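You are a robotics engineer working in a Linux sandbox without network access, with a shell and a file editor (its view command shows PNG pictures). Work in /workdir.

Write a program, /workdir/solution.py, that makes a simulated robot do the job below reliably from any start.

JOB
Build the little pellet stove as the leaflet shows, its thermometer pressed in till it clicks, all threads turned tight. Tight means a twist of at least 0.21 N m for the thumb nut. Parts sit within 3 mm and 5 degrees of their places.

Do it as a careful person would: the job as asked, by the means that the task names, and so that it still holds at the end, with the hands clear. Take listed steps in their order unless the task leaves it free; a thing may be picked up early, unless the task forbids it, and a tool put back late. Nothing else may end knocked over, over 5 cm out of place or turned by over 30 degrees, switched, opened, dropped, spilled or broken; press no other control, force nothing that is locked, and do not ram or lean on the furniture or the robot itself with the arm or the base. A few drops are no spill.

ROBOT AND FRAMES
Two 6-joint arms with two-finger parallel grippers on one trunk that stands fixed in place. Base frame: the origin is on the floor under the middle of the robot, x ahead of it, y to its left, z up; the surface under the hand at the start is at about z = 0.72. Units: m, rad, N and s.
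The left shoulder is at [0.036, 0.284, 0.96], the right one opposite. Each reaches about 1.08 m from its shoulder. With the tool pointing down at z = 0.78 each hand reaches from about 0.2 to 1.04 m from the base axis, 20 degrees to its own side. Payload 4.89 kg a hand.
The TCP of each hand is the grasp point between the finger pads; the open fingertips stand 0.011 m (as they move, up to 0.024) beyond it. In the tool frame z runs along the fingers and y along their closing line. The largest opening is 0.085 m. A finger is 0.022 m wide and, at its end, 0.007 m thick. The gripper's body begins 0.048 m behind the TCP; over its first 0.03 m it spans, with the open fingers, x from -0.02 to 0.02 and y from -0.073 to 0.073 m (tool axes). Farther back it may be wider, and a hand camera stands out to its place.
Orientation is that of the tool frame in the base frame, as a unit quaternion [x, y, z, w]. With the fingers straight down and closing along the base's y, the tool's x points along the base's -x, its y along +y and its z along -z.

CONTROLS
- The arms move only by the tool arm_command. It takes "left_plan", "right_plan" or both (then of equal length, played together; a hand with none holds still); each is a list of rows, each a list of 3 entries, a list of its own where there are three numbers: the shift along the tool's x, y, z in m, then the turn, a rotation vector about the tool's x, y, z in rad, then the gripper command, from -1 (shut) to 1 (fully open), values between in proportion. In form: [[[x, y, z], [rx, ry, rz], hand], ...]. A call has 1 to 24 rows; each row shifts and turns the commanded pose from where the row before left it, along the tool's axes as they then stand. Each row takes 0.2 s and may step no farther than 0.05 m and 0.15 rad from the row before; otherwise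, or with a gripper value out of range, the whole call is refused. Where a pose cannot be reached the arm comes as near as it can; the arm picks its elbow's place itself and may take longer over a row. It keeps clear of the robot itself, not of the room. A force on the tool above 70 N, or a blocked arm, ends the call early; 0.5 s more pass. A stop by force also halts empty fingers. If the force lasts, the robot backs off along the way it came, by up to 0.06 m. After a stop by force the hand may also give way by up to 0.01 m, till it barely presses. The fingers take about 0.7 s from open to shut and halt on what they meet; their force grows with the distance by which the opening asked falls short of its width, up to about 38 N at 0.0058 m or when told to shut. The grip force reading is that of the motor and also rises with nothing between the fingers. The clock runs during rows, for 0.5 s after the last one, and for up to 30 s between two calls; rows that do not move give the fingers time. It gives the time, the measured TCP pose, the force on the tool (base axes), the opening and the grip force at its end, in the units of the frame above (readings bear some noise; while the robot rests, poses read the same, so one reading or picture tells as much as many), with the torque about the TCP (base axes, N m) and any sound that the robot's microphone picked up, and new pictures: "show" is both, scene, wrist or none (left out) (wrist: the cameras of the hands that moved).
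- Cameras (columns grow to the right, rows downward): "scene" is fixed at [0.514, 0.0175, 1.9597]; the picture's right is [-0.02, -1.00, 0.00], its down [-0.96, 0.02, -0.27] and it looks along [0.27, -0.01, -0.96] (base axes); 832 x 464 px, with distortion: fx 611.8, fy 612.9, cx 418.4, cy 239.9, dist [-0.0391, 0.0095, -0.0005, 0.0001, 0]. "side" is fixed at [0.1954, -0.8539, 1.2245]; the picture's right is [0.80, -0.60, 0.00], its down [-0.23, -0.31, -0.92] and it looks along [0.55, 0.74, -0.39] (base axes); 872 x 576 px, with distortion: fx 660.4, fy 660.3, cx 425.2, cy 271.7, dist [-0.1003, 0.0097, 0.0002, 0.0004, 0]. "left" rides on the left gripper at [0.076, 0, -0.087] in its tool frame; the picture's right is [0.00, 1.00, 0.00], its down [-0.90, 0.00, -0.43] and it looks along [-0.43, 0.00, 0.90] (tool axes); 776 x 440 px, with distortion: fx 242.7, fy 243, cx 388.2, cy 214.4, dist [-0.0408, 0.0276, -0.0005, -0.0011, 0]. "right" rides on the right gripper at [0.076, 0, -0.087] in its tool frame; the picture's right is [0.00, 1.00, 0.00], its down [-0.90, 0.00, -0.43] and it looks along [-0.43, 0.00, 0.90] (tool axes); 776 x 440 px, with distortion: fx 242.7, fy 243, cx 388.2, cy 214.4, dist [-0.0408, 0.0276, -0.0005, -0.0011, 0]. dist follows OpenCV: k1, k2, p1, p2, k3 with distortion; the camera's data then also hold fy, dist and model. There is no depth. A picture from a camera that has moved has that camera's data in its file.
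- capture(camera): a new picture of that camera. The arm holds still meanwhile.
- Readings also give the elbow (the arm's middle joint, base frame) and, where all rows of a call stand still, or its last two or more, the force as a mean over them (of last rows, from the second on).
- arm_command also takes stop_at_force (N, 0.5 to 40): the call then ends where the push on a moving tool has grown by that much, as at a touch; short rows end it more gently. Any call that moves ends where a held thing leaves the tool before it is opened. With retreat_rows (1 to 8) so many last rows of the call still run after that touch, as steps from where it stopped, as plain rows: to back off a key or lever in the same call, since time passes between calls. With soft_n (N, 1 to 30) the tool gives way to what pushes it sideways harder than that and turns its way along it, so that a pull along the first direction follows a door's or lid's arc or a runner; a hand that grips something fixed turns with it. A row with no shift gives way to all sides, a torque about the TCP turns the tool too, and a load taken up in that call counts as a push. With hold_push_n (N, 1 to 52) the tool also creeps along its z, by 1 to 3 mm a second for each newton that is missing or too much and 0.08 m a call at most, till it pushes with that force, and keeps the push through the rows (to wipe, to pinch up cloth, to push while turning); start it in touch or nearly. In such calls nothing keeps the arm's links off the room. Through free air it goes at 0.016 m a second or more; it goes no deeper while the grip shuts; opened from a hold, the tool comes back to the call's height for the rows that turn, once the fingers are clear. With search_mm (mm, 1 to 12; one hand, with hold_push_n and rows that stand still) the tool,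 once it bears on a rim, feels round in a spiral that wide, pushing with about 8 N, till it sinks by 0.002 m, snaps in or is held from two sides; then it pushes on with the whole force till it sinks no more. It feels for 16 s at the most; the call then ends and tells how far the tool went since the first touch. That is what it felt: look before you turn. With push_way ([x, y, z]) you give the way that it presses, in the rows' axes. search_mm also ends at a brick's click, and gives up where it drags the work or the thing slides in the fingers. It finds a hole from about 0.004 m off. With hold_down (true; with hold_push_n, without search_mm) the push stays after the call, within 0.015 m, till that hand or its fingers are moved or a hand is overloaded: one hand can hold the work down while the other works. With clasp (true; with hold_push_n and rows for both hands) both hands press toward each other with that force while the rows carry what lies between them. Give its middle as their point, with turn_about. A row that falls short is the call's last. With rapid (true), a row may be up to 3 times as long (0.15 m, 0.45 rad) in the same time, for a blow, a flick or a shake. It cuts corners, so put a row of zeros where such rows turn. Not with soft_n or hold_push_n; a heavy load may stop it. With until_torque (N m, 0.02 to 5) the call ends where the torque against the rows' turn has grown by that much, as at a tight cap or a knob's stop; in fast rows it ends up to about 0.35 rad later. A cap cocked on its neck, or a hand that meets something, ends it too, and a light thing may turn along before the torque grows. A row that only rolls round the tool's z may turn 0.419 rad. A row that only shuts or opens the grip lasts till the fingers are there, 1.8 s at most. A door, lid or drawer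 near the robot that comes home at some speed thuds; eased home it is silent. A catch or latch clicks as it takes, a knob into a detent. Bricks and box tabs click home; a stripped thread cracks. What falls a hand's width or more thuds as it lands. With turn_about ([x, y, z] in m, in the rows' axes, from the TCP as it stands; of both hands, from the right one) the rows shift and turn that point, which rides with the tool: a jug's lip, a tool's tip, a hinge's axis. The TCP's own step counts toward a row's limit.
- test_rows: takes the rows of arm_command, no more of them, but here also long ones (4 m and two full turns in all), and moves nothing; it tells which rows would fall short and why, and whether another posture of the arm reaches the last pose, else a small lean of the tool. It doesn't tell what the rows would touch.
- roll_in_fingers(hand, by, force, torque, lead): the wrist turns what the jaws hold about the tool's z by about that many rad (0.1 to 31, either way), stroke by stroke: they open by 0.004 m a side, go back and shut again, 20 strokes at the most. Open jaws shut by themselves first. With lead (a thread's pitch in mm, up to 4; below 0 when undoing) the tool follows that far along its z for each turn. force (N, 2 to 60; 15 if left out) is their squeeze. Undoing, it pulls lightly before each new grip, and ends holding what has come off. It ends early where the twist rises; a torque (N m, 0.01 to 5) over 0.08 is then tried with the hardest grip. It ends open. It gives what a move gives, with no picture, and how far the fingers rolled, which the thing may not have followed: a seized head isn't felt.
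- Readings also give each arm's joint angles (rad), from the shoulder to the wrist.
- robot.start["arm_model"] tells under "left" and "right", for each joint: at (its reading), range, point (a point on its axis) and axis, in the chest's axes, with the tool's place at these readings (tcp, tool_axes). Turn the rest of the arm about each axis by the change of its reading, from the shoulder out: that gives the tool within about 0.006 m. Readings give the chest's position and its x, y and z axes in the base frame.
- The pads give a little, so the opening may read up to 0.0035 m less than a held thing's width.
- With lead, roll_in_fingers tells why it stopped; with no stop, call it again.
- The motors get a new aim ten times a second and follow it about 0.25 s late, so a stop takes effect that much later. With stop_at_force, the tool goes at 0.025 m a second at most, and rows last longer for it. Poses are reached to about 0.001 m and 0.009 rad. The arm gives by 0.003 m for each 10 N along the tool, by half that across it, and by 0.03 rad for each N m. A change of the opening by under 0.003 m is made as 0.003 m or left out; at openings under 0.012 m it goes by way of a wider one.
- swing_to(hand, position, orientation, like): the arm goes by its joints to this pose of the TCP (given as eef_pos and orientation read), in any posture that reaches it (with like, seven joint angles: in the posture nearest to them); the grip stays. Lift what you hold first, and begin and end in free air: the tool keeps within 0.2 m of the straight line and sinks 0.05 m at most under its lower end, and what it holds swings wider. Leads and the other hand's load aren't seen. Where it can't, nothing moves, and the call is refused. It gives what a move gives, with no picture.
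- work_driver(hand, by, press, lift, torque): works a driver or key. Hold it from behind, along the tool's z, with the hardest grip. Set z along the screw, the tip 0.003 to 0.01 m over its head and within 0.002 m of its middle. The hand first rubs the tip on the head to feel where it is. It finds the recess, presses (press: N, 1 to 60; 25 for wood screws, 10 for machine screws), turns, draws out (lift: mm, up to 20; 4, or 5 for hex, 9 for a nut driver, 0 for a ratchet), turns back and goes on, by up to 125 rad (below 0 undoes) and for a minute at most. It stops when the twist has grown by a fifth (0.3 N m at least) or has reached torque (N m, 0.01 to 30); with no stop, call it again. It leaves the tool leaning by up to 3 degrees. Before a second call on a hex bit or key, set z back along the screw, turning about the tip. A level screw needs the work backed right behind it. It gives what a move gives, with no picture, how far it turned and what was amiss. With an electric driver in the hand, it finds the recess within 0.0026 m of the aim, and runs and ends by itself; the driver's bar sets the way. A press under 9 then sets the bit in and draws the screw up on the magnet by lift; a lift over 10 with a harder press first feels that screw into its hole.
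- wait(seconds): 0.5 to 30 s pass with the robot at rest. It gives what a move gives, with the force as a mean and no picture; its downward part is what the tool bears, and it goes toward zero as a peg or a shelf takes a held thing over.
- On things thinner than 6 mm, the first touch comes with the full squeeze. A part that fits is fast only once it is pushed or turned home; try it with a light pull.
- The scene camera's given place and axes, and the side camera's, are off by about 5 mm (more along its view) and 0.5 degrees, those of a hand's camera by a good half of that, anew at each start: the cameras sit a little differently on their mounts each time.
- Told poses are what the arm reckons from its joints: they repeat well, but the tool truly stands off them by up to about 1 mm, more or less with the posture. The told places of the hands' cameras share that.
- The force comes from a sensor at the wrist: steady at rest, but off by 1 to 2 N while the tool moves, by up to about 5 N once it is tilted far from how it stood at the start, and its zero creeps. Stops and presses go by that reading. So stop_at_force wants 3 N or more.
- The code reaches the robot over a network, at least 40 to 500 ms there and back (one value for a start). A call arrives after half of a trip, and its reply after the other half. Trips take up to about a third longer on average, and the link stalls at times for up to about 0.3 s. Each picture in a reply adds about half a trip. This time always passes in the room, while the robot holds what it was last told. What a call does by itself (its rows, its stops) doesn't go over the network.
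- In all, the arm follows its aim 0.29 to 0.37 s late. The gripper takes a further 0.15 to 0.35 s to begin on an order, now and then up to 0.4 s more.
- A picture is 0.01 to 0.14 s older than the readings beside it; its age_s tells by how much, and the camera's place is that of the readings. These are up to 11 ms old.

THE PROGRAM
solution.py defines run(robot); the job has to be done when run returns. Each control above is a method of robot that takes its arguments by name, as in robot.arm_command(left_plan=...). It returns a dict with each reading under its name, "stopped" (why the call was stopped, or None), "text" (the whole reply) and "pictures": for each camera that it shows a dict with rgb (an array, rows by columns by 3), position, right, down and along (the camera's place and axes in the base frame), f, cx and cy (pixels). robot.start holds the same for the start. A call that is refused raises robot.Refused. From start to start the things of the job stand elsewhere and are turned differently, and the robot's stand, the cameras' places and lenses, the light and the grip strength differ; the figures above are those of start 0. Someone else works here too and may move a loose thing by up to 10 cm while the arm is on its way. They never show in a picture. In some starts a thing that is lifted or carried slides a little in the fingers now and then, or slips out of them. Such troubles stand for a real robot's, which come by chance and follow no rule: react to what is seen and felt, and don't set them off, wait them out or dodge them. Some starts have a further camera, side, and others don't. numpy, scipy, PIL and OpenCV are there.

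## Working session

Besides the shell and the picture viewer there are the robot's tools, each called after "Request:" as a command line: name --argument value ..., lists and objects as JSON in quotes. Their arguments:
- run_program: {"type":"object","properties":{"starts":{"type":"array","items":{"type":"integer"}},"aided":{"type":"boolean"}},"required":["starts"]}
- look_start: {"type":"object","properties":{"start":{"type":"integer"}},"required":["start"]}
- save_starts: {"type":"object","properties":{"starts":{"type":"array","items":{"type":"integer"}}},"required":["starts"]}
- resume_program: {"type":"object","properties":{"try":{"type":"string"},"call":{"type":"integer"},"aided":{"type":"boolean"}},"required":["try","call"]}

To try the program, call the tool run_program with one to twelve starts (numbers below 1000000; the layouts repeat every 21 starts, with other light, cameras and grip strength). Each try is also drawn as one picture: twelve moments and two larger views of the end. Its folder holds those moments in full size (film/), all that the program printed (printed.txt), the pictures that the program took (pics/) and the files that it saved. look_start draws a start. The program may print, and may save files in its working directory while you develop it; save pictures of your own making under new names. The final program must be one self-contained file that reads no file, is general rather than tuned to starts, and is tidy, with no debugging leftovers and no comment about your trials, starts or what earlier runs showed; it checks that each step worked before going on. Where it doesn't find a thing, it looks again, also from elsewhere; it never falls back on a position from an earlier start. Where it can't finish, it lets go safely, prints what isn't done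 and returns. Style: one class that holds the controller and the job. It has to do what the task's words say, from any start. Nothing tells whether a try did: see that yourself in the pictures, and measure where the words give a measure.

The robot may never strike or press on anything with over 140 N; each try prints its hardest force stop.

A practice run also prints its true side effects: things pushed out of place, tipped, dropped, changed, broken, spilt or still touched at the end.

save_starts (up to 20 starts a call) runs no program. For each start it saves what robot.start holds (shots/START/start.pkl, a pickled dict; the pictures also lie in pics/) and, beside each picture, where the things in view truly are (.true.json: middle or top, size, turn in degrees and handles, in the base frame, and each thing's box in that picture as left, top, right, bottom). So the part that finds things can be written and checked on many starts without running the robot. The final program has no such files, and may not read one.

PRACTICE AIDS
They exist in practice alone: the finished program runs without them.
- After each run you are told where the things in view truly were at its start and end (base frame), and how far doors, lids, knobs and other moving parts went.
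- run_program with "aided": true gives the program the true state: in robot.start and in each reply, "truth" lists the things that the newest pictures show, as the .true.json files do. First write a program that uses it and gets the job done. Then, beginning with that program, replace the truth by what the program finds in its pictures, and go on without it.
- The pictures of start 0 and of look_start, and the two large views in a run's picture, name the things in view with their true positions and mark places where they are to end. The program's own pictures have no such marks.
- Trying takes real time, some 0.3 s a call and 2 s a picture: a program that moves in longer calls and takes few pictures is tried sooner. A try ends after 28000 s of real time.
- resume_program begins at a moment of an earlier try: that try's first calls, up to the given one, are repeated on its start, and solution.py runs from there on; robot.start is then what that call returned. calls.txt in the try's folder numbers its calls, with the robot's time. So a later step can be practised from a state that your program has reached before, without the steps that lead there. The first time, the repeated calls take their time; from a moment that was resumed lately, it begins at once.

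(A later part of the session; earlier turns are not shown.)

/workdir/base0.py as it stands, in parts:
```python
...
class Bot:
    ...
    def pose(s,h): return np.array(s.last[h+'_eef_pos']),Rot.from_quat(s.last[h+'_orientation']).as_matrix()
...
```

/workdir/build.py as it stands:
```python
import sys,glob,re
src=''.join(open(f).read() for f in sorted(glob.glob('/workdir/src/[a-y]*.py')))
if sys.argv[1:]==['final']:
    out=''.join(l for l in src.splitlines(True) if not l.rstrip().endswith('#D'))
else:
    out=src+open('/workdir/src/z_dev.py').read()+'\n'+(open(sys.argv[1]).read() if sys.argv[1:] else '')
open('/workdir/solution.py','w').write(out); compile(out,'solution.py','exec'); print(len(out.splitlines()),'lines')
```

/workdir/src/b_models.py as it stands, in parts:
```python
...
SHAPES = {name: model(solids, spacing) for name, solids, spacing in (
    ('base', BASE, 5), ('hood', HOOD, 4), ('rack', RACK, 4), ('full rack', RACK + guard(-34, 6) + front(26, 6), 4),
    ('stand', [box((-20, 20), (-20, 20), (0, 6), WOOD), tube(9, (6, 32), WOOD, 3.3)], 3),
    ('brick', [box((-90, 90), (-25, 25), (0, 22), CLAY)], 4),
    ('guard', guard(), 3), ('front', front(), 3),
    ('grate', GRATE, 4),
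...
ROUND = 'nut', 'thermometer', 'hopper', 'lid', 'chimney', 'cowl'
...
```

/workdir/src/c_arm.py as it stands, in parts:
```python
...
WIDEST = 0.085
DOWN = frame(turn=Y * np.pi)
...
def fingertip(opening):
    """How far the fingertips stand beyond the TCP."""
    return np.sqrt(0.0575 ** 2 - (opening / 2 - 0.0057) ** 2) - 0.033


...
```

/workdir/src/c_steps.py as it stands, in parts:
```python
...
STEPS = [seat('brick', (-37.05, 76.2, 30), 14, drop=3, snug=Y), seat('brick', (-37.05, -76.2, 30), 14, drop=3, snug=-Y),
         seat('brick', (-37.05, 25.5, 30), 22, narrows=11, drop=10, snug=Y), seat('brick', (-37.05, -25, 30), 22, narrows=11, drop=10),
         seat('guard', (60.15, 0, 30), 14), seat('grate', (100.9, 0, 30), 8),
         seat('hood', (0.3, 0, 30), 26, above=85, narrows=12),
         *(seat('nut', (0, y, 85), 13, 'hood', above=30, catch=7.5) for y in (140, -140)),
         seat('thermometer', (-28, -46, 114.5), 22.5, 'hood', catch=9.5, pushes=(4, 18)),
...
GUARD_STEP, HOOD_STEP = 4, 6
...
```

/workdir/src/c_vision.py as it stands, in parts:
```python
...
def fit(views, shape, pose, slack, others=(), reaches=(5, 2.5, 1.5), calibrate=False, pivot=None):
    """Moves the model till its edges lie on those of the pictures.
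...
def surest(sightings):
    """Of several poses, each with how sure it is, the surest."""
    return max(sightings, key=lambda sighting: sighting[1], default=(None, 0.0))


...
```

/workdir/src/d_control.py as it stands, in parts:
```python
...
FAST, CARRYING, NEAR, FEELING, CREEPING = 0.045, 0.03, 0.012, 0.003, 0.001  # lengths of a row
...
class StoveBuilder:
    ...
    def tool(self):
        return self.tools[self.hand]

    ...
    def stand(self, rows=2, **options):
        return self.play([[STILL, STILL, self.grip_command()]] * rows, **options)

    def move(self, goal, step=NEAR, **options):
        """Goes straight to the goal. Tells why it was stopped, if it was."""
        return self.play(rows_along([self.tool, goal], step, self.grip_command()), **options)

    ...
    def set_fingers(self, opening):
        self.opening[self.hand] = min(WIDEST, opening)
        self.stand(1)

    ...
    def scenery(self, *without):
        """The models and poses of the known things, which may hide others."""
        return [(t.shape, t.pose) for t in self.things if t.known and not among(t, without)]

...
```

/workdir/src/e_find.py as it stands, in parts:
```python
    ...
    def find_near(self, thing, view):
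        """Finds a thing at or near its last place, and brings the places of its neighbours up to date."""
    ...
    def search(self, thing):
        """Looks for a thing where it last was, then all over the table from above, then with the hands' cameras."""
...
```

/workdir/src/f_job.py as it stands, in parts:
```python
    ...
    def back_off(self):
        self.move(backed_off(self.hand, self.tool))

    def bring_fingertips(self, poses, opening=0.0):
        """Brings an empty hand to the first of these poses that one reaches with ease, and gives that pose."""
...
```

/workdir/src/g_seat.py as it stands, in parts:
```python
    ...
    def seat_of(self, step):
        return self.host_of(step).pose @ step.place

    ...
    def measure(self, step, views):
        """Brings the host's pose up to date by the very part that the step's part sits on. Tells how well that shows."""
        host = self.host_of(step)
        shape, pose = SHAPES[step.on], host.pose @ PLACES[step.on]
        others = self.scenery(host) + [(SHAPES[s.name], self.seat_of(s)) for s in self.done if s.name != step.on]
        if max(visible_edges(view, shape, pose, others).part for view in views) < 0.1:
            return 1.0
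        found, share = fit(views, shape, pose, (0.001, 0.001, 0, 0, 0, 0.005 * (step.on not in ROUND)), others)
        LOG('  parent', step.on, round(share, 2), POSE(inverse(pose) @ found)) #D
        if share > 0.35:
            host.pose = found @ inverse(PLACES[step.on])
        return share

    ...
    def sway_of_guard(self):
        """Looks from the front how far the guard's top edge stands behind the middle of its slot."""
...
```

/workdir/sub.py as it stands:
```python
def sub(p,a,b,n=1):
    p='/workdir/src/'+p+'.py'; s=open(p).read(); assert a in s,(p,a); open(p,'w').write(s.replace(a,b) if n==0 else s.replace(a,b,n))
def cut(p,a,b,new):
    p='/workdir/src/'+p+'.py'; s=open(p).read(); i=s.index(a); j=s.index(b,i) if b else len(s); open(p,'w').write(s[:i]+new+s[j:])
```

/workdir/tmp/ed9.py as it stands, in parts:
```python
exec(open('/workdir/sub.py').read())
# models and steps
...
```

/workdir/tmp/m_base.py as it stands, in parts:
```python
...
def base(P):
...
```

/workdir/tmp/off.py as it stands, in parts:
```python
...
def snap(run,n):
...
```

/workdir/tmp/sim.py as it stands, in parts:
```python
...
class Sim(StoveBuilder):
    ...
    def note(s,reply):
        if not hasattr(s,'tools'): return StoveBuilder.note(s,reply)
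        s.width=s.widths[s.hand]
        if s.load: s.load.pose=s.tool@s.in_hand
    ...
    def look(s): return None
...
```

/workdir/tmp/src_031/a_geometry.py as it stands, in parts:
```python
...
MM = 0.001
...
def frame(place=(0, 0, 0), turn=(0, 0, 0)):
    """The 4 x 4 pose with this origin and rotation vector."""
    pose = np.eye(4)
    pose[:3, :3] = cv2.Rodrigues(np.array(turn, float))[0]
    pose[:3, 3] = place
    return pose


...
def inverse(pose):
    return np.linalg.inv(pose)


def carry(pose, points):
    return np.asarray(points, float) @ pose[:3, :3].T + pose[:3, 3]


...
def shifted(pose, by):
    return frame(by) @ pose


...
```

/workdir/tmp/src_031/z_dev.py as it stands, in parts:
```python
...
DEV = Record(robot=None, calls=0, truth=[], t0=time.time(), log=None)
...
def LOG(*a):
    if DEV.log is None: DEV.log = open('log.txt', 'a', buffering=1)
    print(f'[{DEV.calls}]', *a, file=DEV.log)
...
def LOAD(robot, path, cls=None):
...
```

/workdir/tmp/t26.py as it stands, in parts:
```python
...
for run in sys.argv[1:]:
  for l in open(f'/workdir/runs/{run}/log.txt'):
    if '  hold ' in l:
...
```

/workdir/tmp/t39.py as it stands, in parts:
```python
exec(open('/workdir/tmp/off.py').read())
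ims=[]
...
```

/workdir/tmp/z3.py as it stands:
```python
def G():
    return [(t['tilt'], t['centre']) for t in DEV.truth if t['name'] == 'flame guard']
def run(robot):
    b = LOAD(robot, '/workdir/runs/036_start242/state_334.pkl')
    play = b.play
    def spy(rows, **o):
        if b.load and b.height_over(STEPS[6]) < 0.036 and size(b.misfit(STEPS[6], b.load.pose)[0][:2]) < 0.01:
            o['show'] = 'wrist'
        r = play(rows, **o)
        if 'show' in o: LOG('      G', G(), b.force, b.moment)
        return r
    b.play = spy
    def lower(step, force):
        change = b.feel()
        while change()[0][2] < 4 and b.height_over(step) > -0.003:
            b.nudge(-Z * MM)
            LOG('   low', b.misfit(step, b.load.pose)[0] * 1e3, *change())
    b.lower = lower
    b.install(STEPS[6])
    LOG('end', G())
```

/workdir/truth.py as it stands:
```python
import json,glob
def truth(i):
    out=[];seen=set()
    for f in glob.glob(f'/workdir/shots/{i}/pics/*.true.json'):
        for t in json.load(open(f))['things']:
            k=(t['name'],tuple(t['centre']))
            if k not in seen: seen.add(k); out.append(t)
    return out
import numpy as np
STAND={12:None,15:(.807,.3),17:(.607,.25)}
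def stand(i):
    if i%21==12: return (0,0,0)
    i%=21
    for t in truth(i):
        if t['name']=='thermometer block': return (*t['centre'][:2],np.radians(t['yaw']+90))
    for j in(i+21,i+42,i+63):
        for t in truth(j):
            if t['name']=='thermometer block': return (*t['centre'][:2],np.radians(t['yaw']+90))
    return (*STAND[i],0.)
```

```bash
cd /workdir; grep -E ' G |low|end|before' runs/037_start242/log.txt | cut -c1-150
```

```text
[336]       G [(0, [0.915, 0.073, 0.776])] [ 0.6  1.  -0.4] [-0.14  0.07 -0.02]
[338]       G [(0, [0.915, 0.073, 0.776])] [ 0.5  0.5 -0.9] [-0.06  0.02 -0.01]
[340]       G [(0, [0.915, 0.073, 0.776])] [ 1.2  1.2 -1.6] [-0.15  0.05 -0.07]
[342]       G [(0, [0.915, 0.073, 0.776])] [ 1.2  0.8 -1. ] [-0.11  0.08 -0.04]
[345]       G [(0, [0.915, 0.073, 0.776])] [ 0.6  1.1 -1.3] [-0.14  0.   -0.04]
[349]       G [(0, [0.915, 0.073, 0.776])] [ 0.9  1.  -8.3] [-0.11  0.13 -0.04]
[351]       G [(0, [0.915, 0.073, 0.776])] [ 1.2  0.8 -8. ] [-0.09  0.18 -0.03]
[352]       G [(0, [0.915, 0.073, 0.776])] [ 1.6  1.3 -7.6] [-0.13  0.26 -0.06]
[353]       G [(0, [0.915, 0.073, 0.776])] [ 0.8  1.1 -7.9] [-0.11  0.14 -0.06]
[354]       G [(0, [0.915, 0.073, 0.776])] [ 1.   0.9 -7.9] [-0.09  0.16 -0.05]
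[355]       G [(0, [0.915, 0.073, 0.776])] [ 1.   0.8 -8.2] [-0.07  0.15 -0.04]
[356]       G [(0, [0.915, 0.073, 0.776])] [ 0.9  0.8 -8. ] [-0.08  0.14 -0.04]
[357]       G [(0, [0.915, 0.073, 0.776])] [ 0.9  1.  -7.8] [-0.1   0.17 -0.04]
[358]       G [(0, [0.915, 0.073, 0.776])] [ 0.9  1.  -8.1] [-0.1   0.15 -0.05]
[359]       G [(0, [0.915, 0.073, 0.776])] [ 0.9  1.1 -8.2] [-0.11  0.13 -0.05]
[360]       G [(0, [0.915, 0.073, 0.776])] [ 0.9  1.2 -7.8] [-0.13  0.16 -0.07]
[361]       G [(0, [0.915, 0.073, 0.776])] [ 1.1  1.  -7.8] [-0.11  0.18 -0.05]
[362]       G [(0, [0.915, 0.073, 0.776])] [ 1.4  1.5 -7.9] [-0.14  0.21 -0.1 ]
[363]       G [(0, [0.915, 0.073, 0.776])] [ 1.   1.3 -8.3] [-0.14  0.14 -0.07]
[364]       G [(0, [0.915, 0.073, 0.776])] [ 1.3  1.5 -8.1] [-0.16  0.18 -0.09]
[365]       G [(0, [0.915, 0.073, 0.776])] [ 1.1  1.2 -7.9] [-0.13  0.17 -0.06]
[366]       G [(0, [0.915, 0.073, 0.776])] [ 1.1  1.3 -8.2] [-0.15  0.16 -0.08]
[367]       G [(0, [0.915, 0.073, 0.776])] [ 1.2  1.3 -7.8] [-0.13  0.19 -0.07]
[368]       G [(5, [0.913, 0.073, 0.776])] [ 1.4  1.3 -7.5] [-0.09  0.14 -0.11]
[369]       G [(5, [0.913, 0.073, 0.776])] [ 1.2  1.1 -8.1] [-0.11  0.15 -0.07]
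[370]       G [(5, [0.913, 0.073, 0.776])] [ 1.8  1.4 -7.7] [-0.11  0.12 -0.16]
[371]       G [(5, [0.913, 0.073, 0.776])] [ 1.1  1.4 -8.2] [-0.14  0.13 -0.08]
[372]       G [(5, [0.913, 0.073, 0.776])] [ 1.3  1.4 -7.7] [-0.15  0.2  -0.1 ]
[373]       G [(5, [0.913, 0.073, 0.776])] [ 0.7  1.  -7.9] [-0.1   0.18 -0.06]
[374]       G [(5, [0.913, 0.073, 0.776])] [ 1.8  1.3 -8.1] [-0.13  0.12 -0.14]
[375]       G [(5, [0.913, 0.073, 0.776])] [ 1.4  1.2 -8.1] [-0.12  0.09 -0.13]
[376]       G [(5, [0.913, 0.073, 0.776])] [ 0.7  1.2 -7.8] [-0.12  0.2  -0.09]
[376]    low [ 0.575 -0.325 10.58 ] [-0.7  0.   0.3] [-0.     0.207  0.04 ]
[377]       G [(5, [0.913, 0.073, 0.776])] [ 0.8  1.2 -7.5] [-0.13  0.21 -0.09]
[377]    low [ 0.575 -0.325 10.68 ] [-0.6  0.   0.6] [-0.01   0.203  0.04 ]
[378]       G [(5, [0.913, 0.073, 0.776])] [ 1.1  1.3 -8. ] [-0.14  0.23 -0.11]
[378]    low [ 0.58  -0.425  8.78 ] [-0.3  0.1  0.1] [-0.006  0.182  0.02 ]
[379]       G [(5, [0.913, 0.073, 0.776])] [ 1.5  1.  -7.6] [-0.09  0.15 -0.09]
[379]    low [ 0.316 -0.347  7.675] [ 0.1 -0.2  0.5] [0.002 0.045 0.04 ]
[380]       G [(5, [0.913, 0.073, 0.776])] [ 1.   1.3 -8. ] [-0.15  0.22 -0.11]
[380]    low [ 0.575 -0.325  6.58 ] [-0.4  0.1  0.1] [-0.016  0.186  0.02 ]
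[381]       G [(5, [0.913, 0.073, 0.776])] [ 0.9  1.6 -7.8] [-0.16  0.21 -0.11]
[381]    low [ 0.58  -0.425  6.58 ] [-0.5  0.4  0.3] [0.016 0.189 0.021]
[382]       G [(5, [0.913, 0.073, 0.776])] [ 0.8  1.1 -8.1] [-0.1   0.24 -0.11]
[382]    low [ 0.296 -0.055  4.784] [-0.6 -0.1  0. ] [0.006 0.234 0.02 ]
[383]       G [(5, [0.913, 0.073, 0.776])] [ 0.8  1.3 -8. ] [-0.13  0.26 -0.14]
[383]    low [ 0.311 -0.354  3.684] [-0.6  0.1  0.1] [ 0.004  0.254 -0.01 ]
[384]       G [(5, [0.913, 0.073, 0.776])] [ 0.8  1.1 -7.9] [-0.11  0.26 -0.12]
[384]    low [ 0.303 -0.233  2.784] [-0.6 -0.1  0.2] [-0.004  0.254  0.01 ]
[385]       G [(5, [0.913, 0.073, 0.776])] [ 0.9  1.3 -8.1] [-0.14  0.28 -0.15]
[385]    low [ 0.198 -0.138  1.584] [-0.5  0.1  0. ] [-0.006  0.26  -0.02 ]
[386]       G [(5, [0.913, 0.073, 0.776])] [ 1.9  1.1 -7.4] [-0.13  0.2  -0.16]
[386]    low [ 0.107 -0.265  0.984] [ 0.5 -0.1  0.7] [-0.024  0.039 -0.03 ]
[387]       G [(5, [0.913, 0.073, 0.776])] [ 2.1  1.  -6.3] [-0.25  0.34 -0.24]
[387]    low [ 0.538 -0.149  0.09 ] [ 0.7 -0.2  1.8] [-0.158  0.149 -0.11 ]
[388]       G [(5, [0.913, 0.073, 0.776])] [ 3.4  0.3 -4.7] [ 0.01  0.47 -0.14]
[388]    low [ 0.415 -0.371 -0.316] [ 2.  -0.9  3.4] [ 0.003  0.094 -0.011]
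[389]       G [(5, [0.913, 0.073, 0.776])] [ 1.4  1.9 -3.2] [-0.17 -0.36 -0.27]
[389]    low [ 0.661  0.123 -0.32 ] [0.  0.7 4.9] [ 0.047 -0.459 -0.139]
[390]       G [(5, [0.913, 0.073, 0.776])] [ 1.6  1.5 -1.8] [-0.1  -0.04 -0.21]
[390]   before release [-1.443 -0.044  0.115] 0.8
[393]       G [(5, [0.913, 0.073, 0.776])] [ 1.4  1.3 -1.7] [-0.15  0.04 -0.09]
[395]       G [(5, [0.913, 0.073, 0.776])] [ 1.   1.3 -1.2] [-0.14  0.03 -0.08]
[395] end [(5, [0.913, 0.073, 0.776])]
```

```bash
cd /workdir; cat > tmp/zg.py <<'E'
def G():
    return [(t['tilt'], t['centre']) for t in DEV.truth if t['name'] == 'flame guard']
def tap(b, point, way, force=3, reach=0.008, step=CREEPING, dwell=5):
    way = b.base.pose[:3, :3] @ way
    tips = [b.base.pose @ frame(point, Y * -lean) @ DOWN @ frame((0, 0, -fingertip(0.0))) for lean in (0.0, 0.15, 0.3, 0.45)]
    start = b.bring_fingertips(shifted(p, -way * reach + 0.03 * Z) for p in tips)
    b.move(shifted(start, -0.03 * Z), 0.005, stop_at_force=4)
    b.look(); before = G()
    r = b.move(shifted(b.tool, way * (reach + 0.004)), step, stop_at_force=force)
    b.stand(dwell, show='wrist')
    LOG('TAP', point, way, bool(r), before, G(), b.force)
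    b.move(shifted(b.tool, -way * 0.006), 0.002)
    b.move(shifted(b.tool, Z * 0.04), 0.005)
    b.look()
    LOG('   after', G())
    return G()[0][0]
E
cat tmp/zg.py > tmp/z3.py; cat >> tmp/z3.py <<'E'
def run(robot):
    b = LOAD(robot, '/workdir/runs/036_start242/state_334.pkl')
    b.note(robot.wait(seconds=20)); b.look(); LOG('waited', G())
    for point, way in (((-0.04, 0.0, 0.052), -Z), ((0, 0.14 - 0.011, 0.092), Y), ((-0.015, 0.14, 0.092), X), ((0.015, 0.14, 0.092), -X)):
        if tap(b, point, way):
            break
    b.back_off(); b.set_fingers(WIDEST)
    b.sway_of_guard()
E
python3 build.py tmp/z3.py
```

```text
2236 lines
```

Request:
resume_program --try "036_start242" --call 334 --aided true

```text
start 242: the program ran to its end; ended at 756 s after 15 calls; force stops 0; side effects: none; picture: runs/038_start242/film.png
truly, at the start (base frame, m): fire brick middle [0.657, 0.082, 0.731], turned -9.0 degrees; fire brick middle [0.819, -0.241, 0.731], turned -94.0 degrees; fire brick middle [0.626, -0.152, 0.731], turned 143.0 degrees; fire brick middle [0.779, -0.332, 0.731], turned -97.0 degrees; flame guard middle [0.987, -0.28, 0.752], turned -97.0 degrees; stove front middle [1.039, -0.286, 0.775], turned -97.0 degrees; fire grate middle [0.803, -0.476, 0.738], turned -107.0 degrees; stove hood middle [1.066, 0.422, 0.786], turned -95.0 degrees; chimney pipe middle [0.79, 0.53, 0.77], turned 40.0 degrees; rain cowl middle [0.622, 0.491, 0.742], turned 154.0 degrees; pellet hopper middle [0.603, 0.295, 0.748], turned -75.0 degrees; hopper lid middle [0.811, 0.355, 0.734], turned 76.0 degrees; thumb nut middle [0.819, 0.277, 0.727], turned 148.0 degrees; thumb nut middle [0.86, 0.627, 0.727], turned -28.0 degrees; stove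 thermometer middle [0.708, 0.369, 0.738], turned 115.0 degrees; thermometer block middle [0.757, 0.25, 0.736], turned -90.0 degrees
truly, at the end (base frame, m): fire brick middle [0.822, 0.156, 0.761], turned 87.0 degrees; fire brick middle [0.817, 0.054, 0.761], turned -93.0 degrees; fire brick middle [0.819, 0.105, 0.761], turned 87.0 degrees; fire brick middle [0.814, 0.002, 0.761], turned -93.0 degrees; flame guard middle [0.913, 0.073, 0.776], turned -93.0 degrees; stove front middle [1.039, -0.286, 0.775], turned -97.0 degrees; fire grate middle [0.956, 0.072, 0.768], turned -93.0 degrees; stove hood middle [1.066, 0.422, 0.786], turned -95.0 degrees; chimney pipe middle [0.79, 0.53, 0.77], turned 40.0 degrees; rain cowl middle [0.622, 0.491, 0.742], turned 154.0 degrees; pellet hopper middle [0.603, 0.295, 0.748], turned -75.0 degrees; hopper lid middle [0.811, 0.355, 0.734], turned 76.0 degrees; thumb nut middle [0.819, 0.277, 0.727], turned 148.0 degrees; thumb nut middle [0.86, 0.627, 0.727], turned -28.0 degrees; stove thermometer middle [0.708, 0.369, 0.738], turned 115.0 degrees; stove base middle [0.853, 0.077, 0.769], turned -93.0 degrees
```

```bash
cd /workdir; R=$(ls runs | tail -1); grep -E 'TAP|after|waited|sway' runs/$R/log.txt | cut -c1-190; tail -5 runs/$R/printed.txt
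```

```text
[335] waited [(0, [0.915, 0.073, 0.776])]
[341] TAP (-0.04, 0.0, 0.052) [ 0.  0. -1.] True [(0, [0.915, 0.073, 0.776])] [(5, [0.913, 0.073, 0.776])] [-0.1 -0.2  0.7]
[344]    after [(5, [0.913, 0.073, 0.776])]
[348]   sway 0.94 [-3.765 -0.211 51.85 ] err [ 0.6  1.1 -0.1] tilt 5 yaw -93.0
```

```bash
cd /workdir; grep -n "def fit" -A48 src/c_vision.py | cut -c1-150; grep -n "def surest" -A6 src/*.py; grep -n "def find_base" -A32 src/e_find.py | cut -c1-150
```

```text
172:def fit(views, shape, pose, slack, others=(), reaches=(5, 2.5, 1.5), calibrate=False, pivot=None):
173-    """Moves the model till its edges lie on those of the pictures.
174-
175-    slack is how far it may shift and turn along the axes of pivot (left out: level axes at its own origin). With
176-    calibrate the cameras' mounts are corrected too. Gives the pose and the share of the edge points that were found.
177-    """
178-    pivot = frame(pose[:3, 3], Z * yaw_of(pose)) if pivot is None else pivot
179-    mounts = list({id(v.mount): v.mount for v in views}.values()) if calibrate else []
180-    spread = np.concatenate([slack] + [m.slack for m in mounts])
181-    free = np.flatnonzero(spread)
182-    start, state, share = inverse(pivot) @ pose, np.zeros(len(spread)), 0.0
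183-    for k, mount in enumerate(mounts, 1):
184-        state[6 * k:6 * k + 6] = *mount.fix[:3, 3], *turn_of(mount.fix)
185-
186-    def apply(values):
187-        for k, mount in enumerate(mounts, 1):
188-            mount.fix = frame(*values[6 * k:6 * k + 6].reshape(2, 3))
189-        return pivot @ frame(values[:3], values[3:6]) @ start
190-
191-    def misses(values):
192-        moved = apply(values)
193-        return np.concatenate([np.sum((project(e.view, carry(inverse(camera_pose(e.view)) @ moved, e.points))
194-                                       - found) * normals, 1) for e, (found, normals, *_) in zip(all_edges, matches)])
195-
196-    for reach in reaches:
197-        all_edges = [e for e in (visible_edges(v, shape, pose, others) for v in views) if len(e.points) > 5]
198-        if not all_edges:
199-            return pose, 0.0
200-        matches = [match_edges(e, pose, reach) for e in all_edges]
201-        weight = np.concatenate([e.weight for e in all_edges])
202-        clear = np.concatenate([m[2] for m in matches]) * weight / weight.mean()
203-        miss = misses(state)
204-        slopes = np.array([(misses(state + 1e-5 * np.eye(len(state))[k]) - miss) / 1e-5 for k in free]).T
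205-        step, trust = np.zeros(len(free)), min(1.0, 40 * len(matches) / len(miss))
206-        if reach > 3.5:
207-            step = best_jump(np.vstack([m[3] for m in matches]), slopes, spread[free], reach)
208-        else:
209-            for _ in range(6):
210-                weights = trust * clear / (1 + ((miss + slopes @ step) / (0.35 * reach)) ** 2) ** 2
211-                step = -np.linalg.solve((slopes.T * weights) @ slopes + np.diag(spread[free] ** -2.0),
212-                                        (slopes.T * weights) @ miss + state[free] / spread[free] ** 2)
213-        state[free] += step
214-        pose = apply(state)
215-        share = float(np.mean(clear * (abs(miss + slopes @ step) < 1.0)))
216-    return pose, share
217-
218-
219-def colour_match(views, shape, pose, others=()):
220-    """How well the model's paints agree with the pictures (0 to 1)."""
src/c_vision.py:231:def surest(sightings):
src/c_vision.py-232-    """Of several poses, each with how sure it is, the surest."""
src/c_vision.py-233-    return max(sightings, key=lambda sighting: sighting[1], default=(None, 0.0))
src/c_vision.py-234-
src/c_vision.py-235-
src/c_vision.py-236-def read_needle(view, pose):
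src/c_vision.py-237-    """The thermometer's pose, turned about its stem so that it has the needle where the picture shows it."""
225:    def find_base(self, hands=None, reaches=(0.27, 0.33, 0.39)):
226-        """Looks at the base from near by and finds its pose. Gives the view."""
227-        for reach in reaches:
228-            view = self.look_at(carry(self.base.pose, Z * self.base.shape.high[2] / 2), reach, hands)
229-            if view and self.find_near(self.base, view):
230-                return view
231-        raise RuntimeError('the base does not show where it should be')
232-
233-    def calibrate(self):
234-        """Finds how the hands' cameras truly sit, from pictures of the base with each hand turned to all sides."""
235-        base = self.base
236-        for hand in self.hands_for(base.pose[:3, 3])[::-1]:
237-            views = [self.look_at(carry(base.pose, Z * 0.03), reach, [hand], roll)
238-                     for reach, roll in ((0.2, 1.9), (0.3, 0.6), (0.2, -0.6), (0.27, -1.9))]
239-            views = [view for view in views if view]
240-            if len(views) < 3:
241-                continue
242-            mount, before, results = self.mounts[hand], self.mounts[hand].fix, []
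243-            for depth in (0, -0.007, 0.007, -0.013, 0.013):
244-                mount.fix = before @ frame(Z * depth)
245-                pose, share = fit(views, base.shape, base.pose, (0.01, 0.01, 0, 0, 0, 0.05), self.scenery(base),
246-                                  (14, 10, 6, 3, 2, 1.5, 1.5), calibrate=True)
247-                LOG('calibrated', hand, len(views), round(share, 2), POSE(mount.fix), POSE(pose)) #D
248-                results.append((share, pose, mount.fix))
249-                if share > 0.62:
250-                    break
251-            share, pose, fix = max(results, key=lambda result: result[0])
252-            if share < 0.45:
253-                mount.fix = before
254-                raise RuntimeError('the pictures of the base do not agree')
255-            base.pose, mount.fix = pose, fix
```

```bash
cd /workdir; cat > tmp/t41.py <<'E'
exec(open('/workdir/tmp/off.py').read())
import re
for run in sys.argv[1:]:
    for l in open(f'/workdir/runs/{run}/log.txt'):
        if '  sway' in l:
            n=int(l[1:l.index(']')]); b,v=snap(run,n)
            step, shape = STEPS[GUARD_STEP], SHAPES['guard']
            pose,_=fit([v],SHAPES['base'],b.base.pose,(0.003,0.003,0,0,0,0.01),b.scenery(b.base)); b.base.pose=pose; b.measure(step,[v])
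            others = [(SHAPES['base'], b.base.pose)] + [(SHAPES[s.name], b.seat_of(s)) for s in b.done if s is not step]
            out=[]
            for a in (0,-0.085,-0.04,0.04,0.085):
                pose, share = fit([v], shape, b.seat_of(step)@frame(turn=Y*a), (0.0005, 0.001, 0.0003, 0, 0.06 if a==0 else 0.02, 0.003), others, (9, 5, 2.5, 1.5) if a==0 else (3,2,1.5))
                out.append('%.2f:%5.2f'%(share,carry(inverse(b.seat_of(step)) @ pose, Z * shape.high[2])[0]*1e3))
            print(run[-3:],n,*out,'|',l.split('[')[2].split()[0],re.search(r'tilt \d',l).group() if 'tilt' in l else 0)
E
./py tmp/t41.py 036_start249 036_start242 036_start241 036_start246 033_start217 033_start229 036_start233 036_start245
```

```text
249 258 0.89:-1.81 0.60:-4.91 0.89:-1.86 0.53: 1.39 0.39: 3.70 | -0.173 tilt 3
242 307 0.94:-4.45 0.94:-4.48 0.48:-1.40 0.36: 2.64 0.55: 5.69 | -4.463 tilt 6
242 316 0.88: 4.45 0.24:-4.45 0.31:-2.71 0.48: 1.30 0.89: 4.51 | 3.824 tilt 2
242 325 0.89:-0.76 0.55:-4.11 0.89:-0.90 0.50: 2.40 0.38: 4.95 | -3.232 tilt 4
242 334 0.93: 2.27 0.31:-4.63 0.55:-1.15 0.93: 2.29 0.76: 5.42 | 0.359 tilt 0
241 270 0.94:-4.56 0.94:-4.59 0.61:-1.52 0.36: 2.53 0.34: 3.47 | -4.534 tilt 6
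241 280 0.92: 0.57 0.52:-2.82 0.51:-2.48 0.90: 0.75 0.62: 3.86 | 0.493 tilt 0
246 694 0.96: 4.41 0.56:-3.31 0.56:-2.75 0.69: 1.34 0.96: 4.52 | 4.421 tilt 6
246 703 0.97:-1.75 0.51:-4.81 0.97:-1.80 0.63: 1.47 0.64: 2.29 | -1.188 tilt 2
217 246 0.88:-0.14 0.65:-3.32 0.64:-3.14 0.58: 2.83 0.57: 2.98 | -2.031 tilt 2
217 255 0.96: 6.45 0.41:-4.03 0.44:-1.78 0.53: 3.15 0.52: 3.46 | 4.681 tilt 6
217 264 0.89:-0.04 0.62:-3.21 0.62:-3.05 0.57: 2.93 0.37: 4.90 | -2.033 tilt 2
229 332 0.97:-1.66 0.66:-4.62 0.96:-1.69 0.58: 1.32 0.39: 3.47 | -2.172 tilt 3
229 341 0.97: 4.80 0.45:-3.36 0.44:-3.08 0.49: 1.90 0.97: 4.82 | 4.843 tilt 6
229 350 0.98:-0.41 0.59:-3.50 0.97:-0.50 0.83: 2.53 0.81: 2.69 | -0.393 tilt 0
233 287 0.96: 0.63 0.57:-3.14 0.55:-2.64 0.96: 0.75 0.61: 3.87 | -0.145 tilt 0
245 276 0.97: 4.24 0.39:-3.82 0.28:-0.88 0.48: 1.22 0.96: 4.31 | 4.319 tilt 5
245 285 0.97:-0.50 0.58:-3.77 0.98:-0.60 0.70: 2.64 0.73: 2.85 | -0.375 tilt 0
```

```bash
cd /workdir; grep -n "def find_near" -B22 -A22 src/e_find.py | cut -c1-150; cat > tmp/t41.py <<'E'
exec(open('/workdir/tmp/off.py').read())
import re
for run in sys.argv[1:]:
    for l in open(f'/workdir/runs/{run}/log.txt'):
        if '  sway' in l:
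            n=int(l[1:l.index(']')]); b,v=snap(run,n)
            step, shape = STEPS[GUARD_STEP], SHAPES['guard']
            b.find_near(b.base,v); P0=b.base.pose; out=[]
            for dx in (0,-0.002,0.002):
                b.base.pose=P0@frame(X*dx)
                others = b.scenery(b.base) + [(SHAPES[s.name], b.seat_of(s)) for s in b.done]
                b.base.pose, sb = fit([v], SHAPES['base'], b.base.pose, (0.001, 0.001, 0, 0, 0, 0.005), others,(5,2.5,1.5) if dx==0 else (2.5,1.5,1.5))
                others = [(SHAPES['base'], b.base.pose)] + [(SHAPES[s.name], b.seat_of(s)) for s in b.done if s is not step]
                pose, share = fit([v], shape, b.seat_of(step), (0.0005, 0.001, 0.0003, 0, 0.06, 0.003), others, (9, 5, 2.5, 1.5))
                out.append('b%.2f %4.1f g%.2f:%5.2f ;'%(sb,(inverse(P0)@b.base.pose)[0,3]*1e3,share,carry(inverse(b.seat_of(step)) @ pose, Z * shape.high[2])[0]*1e3))
            print(run[-3:],n,*out,'|',l.split('[')[2].split()[0],re.search(r'tilt \d',l).group() if 'tilt' in l else 0)
E
./py tmp/t41.py 036_start249 036_start242 036_start241 036_start246 033_start217 033_start229 036_start233 036_start245
```

```text
61-        """Vacant poses in an area of the view for a thing that lies as rest says, turned by swing at most."""
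62-        sides = LIKE_SIDES.get(thing.name, 1) if lean_of(rest) < 0.3 else 1
63-        pitch = 0.2 if thing.name in ROUND else 0.07
64-        steps = round(min(swing, np.pi / sides) / pitch) if sides < 24 else 0
65-        proposed = propose(view, thing.shape, rest, np.arange(-steps, steps + 1) * pitch, area, half)
66-        return (pose for pose in islice(proposed, 60) if self.is_vacant(thing, pose))
67-
68-    def find(self, thing, view, area, half, rests=(np.eye(4),), swing=np.pi, guesses=(), enough=0.4):
69-        """Searches an area of the view for a thing, turned by swing at most. Tells whether it is there."""
70-        poses = list(guesses)
71-        for rest in rests:
72-            poses += islice(self.proposals(thing, view, rest, area, half, swing), 3)
73-        if rests and swing == np.pi and thing.name in ('base', 'hood', 'full rack'):
74-            poses += [pose @ frame(turn=Z * np.pi) for pose in poses[:3]]
75-        rated = [self.rate(thing, [view], pose) for pose in poses]
76-        pose, sureness = surest(r for r in rated if self.is_vacant(thing, r[0]))
77-        LOG(f'  find {thing.name} {sureness:.2f} of', np.round([r[1] for r in rated], 2), POSE(pose), TRUE(thing.name, pose)) #D
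78-        found = sureness > enough * (0.8 if thing.name in ('base', 'hopper') else 1)
79-        if found:
80-            thing.pose, thing.known = pose, True
81-        return found
82-
83:    def find_near(self, thing, view):
84-        """Finds a thing at or near its last place, and brings the places of its neighbours up to date."""
85-        area = ground_of(thing.pose)
86-        rests = [inverse(area) @ thing.pose]
87-        found = (self.find(thing, view, area, (0, 0), (), guesses=[thing.pose], enough=0.27 if has_fallen(thing.pose) else 0.55)
88-                 or self.find(thing, view, area, (0.025, 0.025), rests, 0.15, enough=0.65)
89-                 or self.find(thing, view, area, (0.13, 0.13), rests, guesses=[thing.pose]))
90-        for other in self.things:
91-            if not among(other, (thing, self.base, self.load)) and other.known and apart(other.pose, area) < 0.2:
92-                pose, sureness = self.rate(other, [view], other.pose)
93-                other.pose = pose if sureness > 0.55 else other.pose
94-        return found
95-
96-    def falls_of(self, thing):
97-        """The ways in which a lost thing may lie; before the work has begun, it stands as it was laid out."""
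98-        return FALLS[thing.name] if thing.name in FALLS and self.home is not None else [np.eye(4)]
99-
100-    def sightings(self, thing, view, area, half, heaped=True):
101-        """Where a lost thing may lie in an area of the view, any way up, also on other things: (pose, sureness), best first."""
102-        ground = relief(self.scenery(thing), 0.005)
103-        grid = carry(area, [(x, y, 0) for x in np.linspace(-1, 1, 41) * half[0] for y in np.linspace(-1, 1, 41) * half[1]])
104-        levels, counts = np.unique(np.rint((ground(grid) - TABLE) / 0.011) * 0.011, return_counts=True)
105-        falls, heaped = self.falls_of(thing), heaped and self.home is not None
249 258 b0.67 -0.1 g0.94:-2.80 ; b0.51 -2.3 g0.88:-0.67 ; b0.41  2.0 g0.92:-4.83 ; | -0.173 tilt 3
242 307 b0.61  0.0 g0.94:-4.43 ; b0.49 -2.2 g0.87:-2.26 ; b0.45  1.7 g0.96:-6.11 ; | -4.463 tilt 6
242 316 b0.46 -0.3 g0.90: 4.02 ; b0.43 -1.6 g0.89: 5.28 ; b0.59  1.8 g0.97: 1.91 ; | 3.824 tilt 2
242 325 b0.60  0.0 g0.94:-3.24 ; b0.47 -2.2 g0.88:-1.03 ; b0.45  1.7 g0.93:-4.77 ; | -3.232 tilt 4
242 334 b0.60 -0.2 g0.96: 0.33 ; b0.50 -2.2 g0.88: 2.26 ; b0.41  1.7 g0.92:-1.60 ; | 0.359 tilt 0
241 270 b0.68  0.3 g0.94:-4.51 ; b0.32 -2.0 g0.92:-2.35 ; b0.61  0.9 g0.94:-5.05 ; | -4.534 tilt 6
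241 280 b0.62 -0.1 g0.90: 0.49 ; b0.62 -0.8 g0.89: 1.13 ; b0.41  1.7 g0.98:-1.34 ; | 0.493 tilt 0
246 694 b0.72  0.0 g0.96: 4.41 ; b0.50 -1.4 g0.94: 5.88 ; b0.51  1.3 g0.97: 3.05 ; | 4.421 tilt 6
246 703 b0.77  0.3 g0.97:-1.69 ; b0.43 -1.9 g0.90: 0.42 ; b0.74  0.7 g0.97:-2.09 ; | -1.188 tilt 2
217 246 b0.67  0.2 g0.95:-2.03 ; b0.47 -2.4 g0.90: 0.51 ; b0.41  1.6 g0.94:-3.37 ; | -2.031 tilt 2
217 255 b0.68  0.0 g0.97: 4.68 ; b0.48 -2.4 g0.93: 7.14 ; b0.37  2.2 g0.92: 2.39 ; | 4.681 tilt 6
217 264 b0.67  0.1 g0.97:-2.03 ; b0.48 -2.3 g0.89: 0.32 ; b0.40  2.3 g0.92:-4.20 ; | -2.033 tilt 2
229 332 b0.73 -0.1 g0.97:-2.17 ; b0.51 -2.0 g0.89:-0.27 ; b0.44  1.7 g0.96:-3.96 ; | -2.172 tilt 3
229 341 b0.74  0.1 g0.97: 4.84 ; b0.51 -1.9 g0.95: 6.92 ; b0.45  1.8 g0.93: 3.06 ; | 4.843 tilt 6
229 350 b0.73  0.1 g0.97:-0.39 ; b0.51 -2.0 g0.89: 1.63 ; b0.45  1.9 g0.97:-2.17 ; | -0.393 tilt 0
233 287 b0.70  0.1 g0.96:-0.15 ; b0.54 -2.0 g0.92: 1.88 ; b0.46  1.8 g0.97:-1.86 ; | -0.145 tilt 0
245 276 b0.65  0.1 g0.95: 4.32 ; b0.51 -1.9 g0.96: 6.47 ; b0.44  1.8 g0.96: 2.64 ; | 4.319 tilt 5
245 285 b0.63  0.2 g0.97:-0.39 ; b0.48 -1.9 g0.94: 1.79 ; b0.45  1.7 g0.95:-1.88 ; | -0.375 tilt 0
```

```bash
cd /workdir; ./py - <<'E'
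exec(open('/workdir/sub.py').read())
sub('g_seat','''        found, share = fit(views, shape, pose, (0.001, 0.001, 0, 0, 0, 0.005 * (step.on not in ROUND)), others)
''','''        fit_from = partial(fit, views, shape, slack=(0.001, 0.001, 0, 0, 0, 0.005 * (step.on not in ROUND)), others=others)
        found, share = fit_from(pose)
        shifts = (0.002, -0.002) if step.on == 'base' else ()  # the edges of its thin walls are easily taken for each other
        found, share = surest([(found, share)] + [fit_from(found @ frame(X * shift), reaches=(2.5, 1.5, 1.5)) for shift in shifts])
''')
E
cat tmp/zg.py > tmp/z3.py; cat >> tmp/z3.py <<'E'
def push(self, side, aim):
    seat = self.seat_of(STEPS[GUARD_STEP])
    touch = frame((0.011 * -side, 0, 0.004 * (1 + side) - fingertip(0.0)))
    tips = [seat @ frame((aim + 0.0004 * side, 0, 0.049 + 0.003 * side), Y * -lean) @ DOWN @ touch for lean in (0.15, 0.3, 0.45, 0.6)]
    aside = 0.011 * side * seat[:3, 0]
    start = self.bring_fingertips(shifted(pose, aside + 0.025 * Z) for pose in tips)
    if not self.move(shifted(start, -0.025 * Z), 0.005, stop_at_force=4):
        self.move(shifted(start, -0.025 * Z - aside), 0.0007, stop_at_force=4)
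    miss = (self.tool[:3, 3] - shifted(start, -0.025 * Z - aside)[:3, 3]) @ seat[:3, 0]
    self.move(shifted(self.tool, 0.5 * aside), CREEPING)
    self.move(start, 0.005)
    self.back_off()
    return miss
def press(b, force=4, dwell=20):
    tips = [b.base.pose @ frame((-0.02, 0, 0.052), Y * -lean) @ DOWN @ frame((0.011, 0, -fingertip(0.0))) for lean in (0.15, 0.3, 0.45, 0.6)]
    start = b.bring_fingertips(shifted(p, 0.02 * Z) for p in tips)
    b.move(shifted(start, -0.024 * Z), 0.002, stop_at_force=force)
    b.stand(dwell)
    b.move(start, 0.005)
    b.back_off()
def run(robot):
    b = LOAD(robot, '/workdir/runs/036_start242/state_334.pkl')
    rng = np.random.default_rng(1)
    S = lambda: (b.sway_of_guard() * 1e3, G()[0][0])
    press(b); s = S()
    for k in range(16):
        if abs(s[0]) < 1.8:
            side = rng.choice([-1, 1]); push(b, side, -side * 0.0035); s = S()
        side = np.sign(s[0]); over = rng.choice([0, 0.7, 1.4]) if abs(s[0]) > 3.3 else rng.choice([-0.7, 0])
        miss = push(b, side, -side * over * MM); s1 = S()
        s2 = s3 = (np.nan, 9)
        if abs(s1[0]) < 3:
            press(b); s2 = S()
            if abs(s2[0]) < 3:
                tap(b, (-0.015, 0.14, 0.092), X, force=3, step=0.002); tap(b, (0.015, 0.14, 0.092), -X, force=3, step=0.002); b.back_off(); s3 = S()
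        LOG('CYCLE from %5.2f (%d) over %4.1f actual %4.1f -> %5.2f (%d) pressed %5.2f (%d) tapped %5.2f (%d)' % (*s, over, over - side * miss * 1e3, *s1, *s2, *s3))
        s = next(x for x in (s3, s2, s1) if x[1] != 9)
E
python3 build.py tmp/z3.py
```

```text
2268 lines
```

Request:
resume_program --try "036_start242" --call 334 --aided true

```text
start 242: the program ran to its end; ended at 1824 s after 464 calls; force stops 0; side effects: none; picture: runs/039_start242/film.png
truly, at the start (base frame, m): fire brick middle [0.657, 0.082, 0.731], turned -9.0 degrees; fire brick middle [0.819, -0.241, 0.731], turned -94.0 degrees; fire brick middle [0.626, -0.152, 0.731], turned 143.0 degrees; fire brick middle [0.779, -0.332, 0.731], turned -97.0 degrees; flame guard middle [0.987, -0.28, 0.752], turned -97.0 degrees; stove front middle [1.039, -0.286, 0.775], turned -97.0 degrees; fire grate middle [0.803, -0.476, 0.738], turned -107.0 degrees; stove hood middle [1.066, 0.422, 0.786], turned -95.0 degrees; chimney pipe middle [0.79, 0.53, 0.77], turned 40.0 degrees; rain cowl middle [0.622, 0.491, 0.742], turned 154.0 degrees; pellet hopper middle [0.603, 0.295, 0.748], turned -75.0 degrees; hopper lid middle [0.811, 0.355, 0.734], turned 76.0 degrees; thumb nut middle [0.819, 0.277, 0.727], turned 148.0 degrees; thumb nut middle [0.86, 0.627, 0.727], turned -28.0 degrees; stove thermometer middle [0.708, 0.369, 0.738], turned 115.0 degrees; thermometer block middle [0.757, 0.25, 0.736], turned -90.0 degrees
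truly, at the end (base frame, m): fire brick middle [0.822, 0.156, 0.761], turned 87.0 degrees; fire brick middle [0.817, 0.055, 0.761], turned -93.0 degrees; fire brick middle [0.819, 0.105, 0.761], turned 87.0 degrees; fire brick middle [0.814, 0.002, 0.761], turned -93.0 degrees; flame guard middle [0.917, 0.073, 0.776], turned -93.0 degrees; stove front middle [1.039, -0.286, 0.775], turned -97.0 degrees; fire grate middle [0.956, 0.072, 0.768], turned -93.0 degrees; stove hood middle [1.066, 0.422, 0.786], turned -95.0 degrees; chimney pipe middle [0.79, 0.53, 0.77], turned 40.0 degrees; rain cowl middle [0.622, 0.491, 0.742], turned 154.0 degrees; pellet hopper middle [0.603, 0.295, 0.748], turned -75.0 degrees; hopper lid middle [0.811, 0.355, 0.734], turned 76.0 degrees; thumb nut middle [0.819, 0.277, 0.727], turned 148.0 degrees; thumb nut middle [0.86, 0.627, 0.727], turned -28.0 degrees; stove thermometer middle [0.708, 0.369, 0.738], turned 115.0 degrees; stove base middle [0.853, 0.077, 0.769], turned -93.0 degrees
```

```bash
cd /workdir; R=$(ls runs | tail -1); grep -E 'CYCLE' runs/$R/log.txt | cut -c1-190; tail -5 runs/$R/printed.txt
```

```text
[351] CYCLE from -3.96 (5) over  0.7 actual  1.4 ->  4.78 (6) pressed   nan (9) tapped   nan (9)
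[389] CYCLE from  4.78 (6) over  0.7 actual  0.8 -> -0.34 (0) pressed -0.37 (0) tapped -0.30 (0)
[407] CYCLE from -2.28 (3) over  0.0 actual  0.1 ->  4.74 (6) pressed   nan (9) tapped   nan (9)
[445] CYCLE from  4.74 (6) over  0.0 actual  0.3 -> -0.52 (0) pressed -0.41 (0) tapped -0.37 (0)
[492] CYCLE from  4.73 (6) over  1.4 actual  1.5 -> -1.70 (2) pressed -1.64 (2) tapped -1.73 (2)
[510] CYCLE from -4.52 (6) over  0.0 actual  0.3 -> -4.22 (6) pressed   nan (9) tapped   nan (9)
[527] CYCLE from -4.22 (6) over  0.0 actual -0.4 ->  0.26 (0) pressed -4.20 (6) tapped   nan (9)
[536] CYCLE from -4.20 (6) over  1.4 actual  1.6 ->  4.68 (6) pressed   nan (9) tapped   nan (9)
[574] CYCLE from  4.68 (6) over  0.7 actual  0.4 -> -0.47 (0) pressed -0.29 (0) tapped -0.16 (0)
[621] CYCLE from  4.73 (6) over  1.4 actual  0.7 -> -0.33 (0) pressed -0.36 (0) tapped -0.37 (0)
[668] CYCLE from  4.66 (6) over  0.7 actual -0.2 -> -0.35 (0) pressed -0.50 (0) tapped -0.39 (0)
[686] CYCLE from -4.49 (6) over  0.7 actual  1.1 ->  4.77 (6) pressed   nan (9) tapped   nan (9)
[724] CYCLE from  4.77 (6) over  0.0 actual -0.5 -> -0.44 (0) pressed -0.53 (0) tapped -0.48 (0)
[742] CYCLE from  4.82 (6) over  1.4 actual  2.1 -> -4.46 (6) pressed   nan (9) tapped   nan (9)
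[780] CYCLE from -4.46 (6) over  1.4 actual -0.1 ->  1.86 (2) pressed  1.81 (2) tapped  1.29 (2)
[798] CYCLE from -3.40 (5) over  0.7 actual  0.8 ->  4.75 (6) pressed   nan (9) tapped   nan (9)
```

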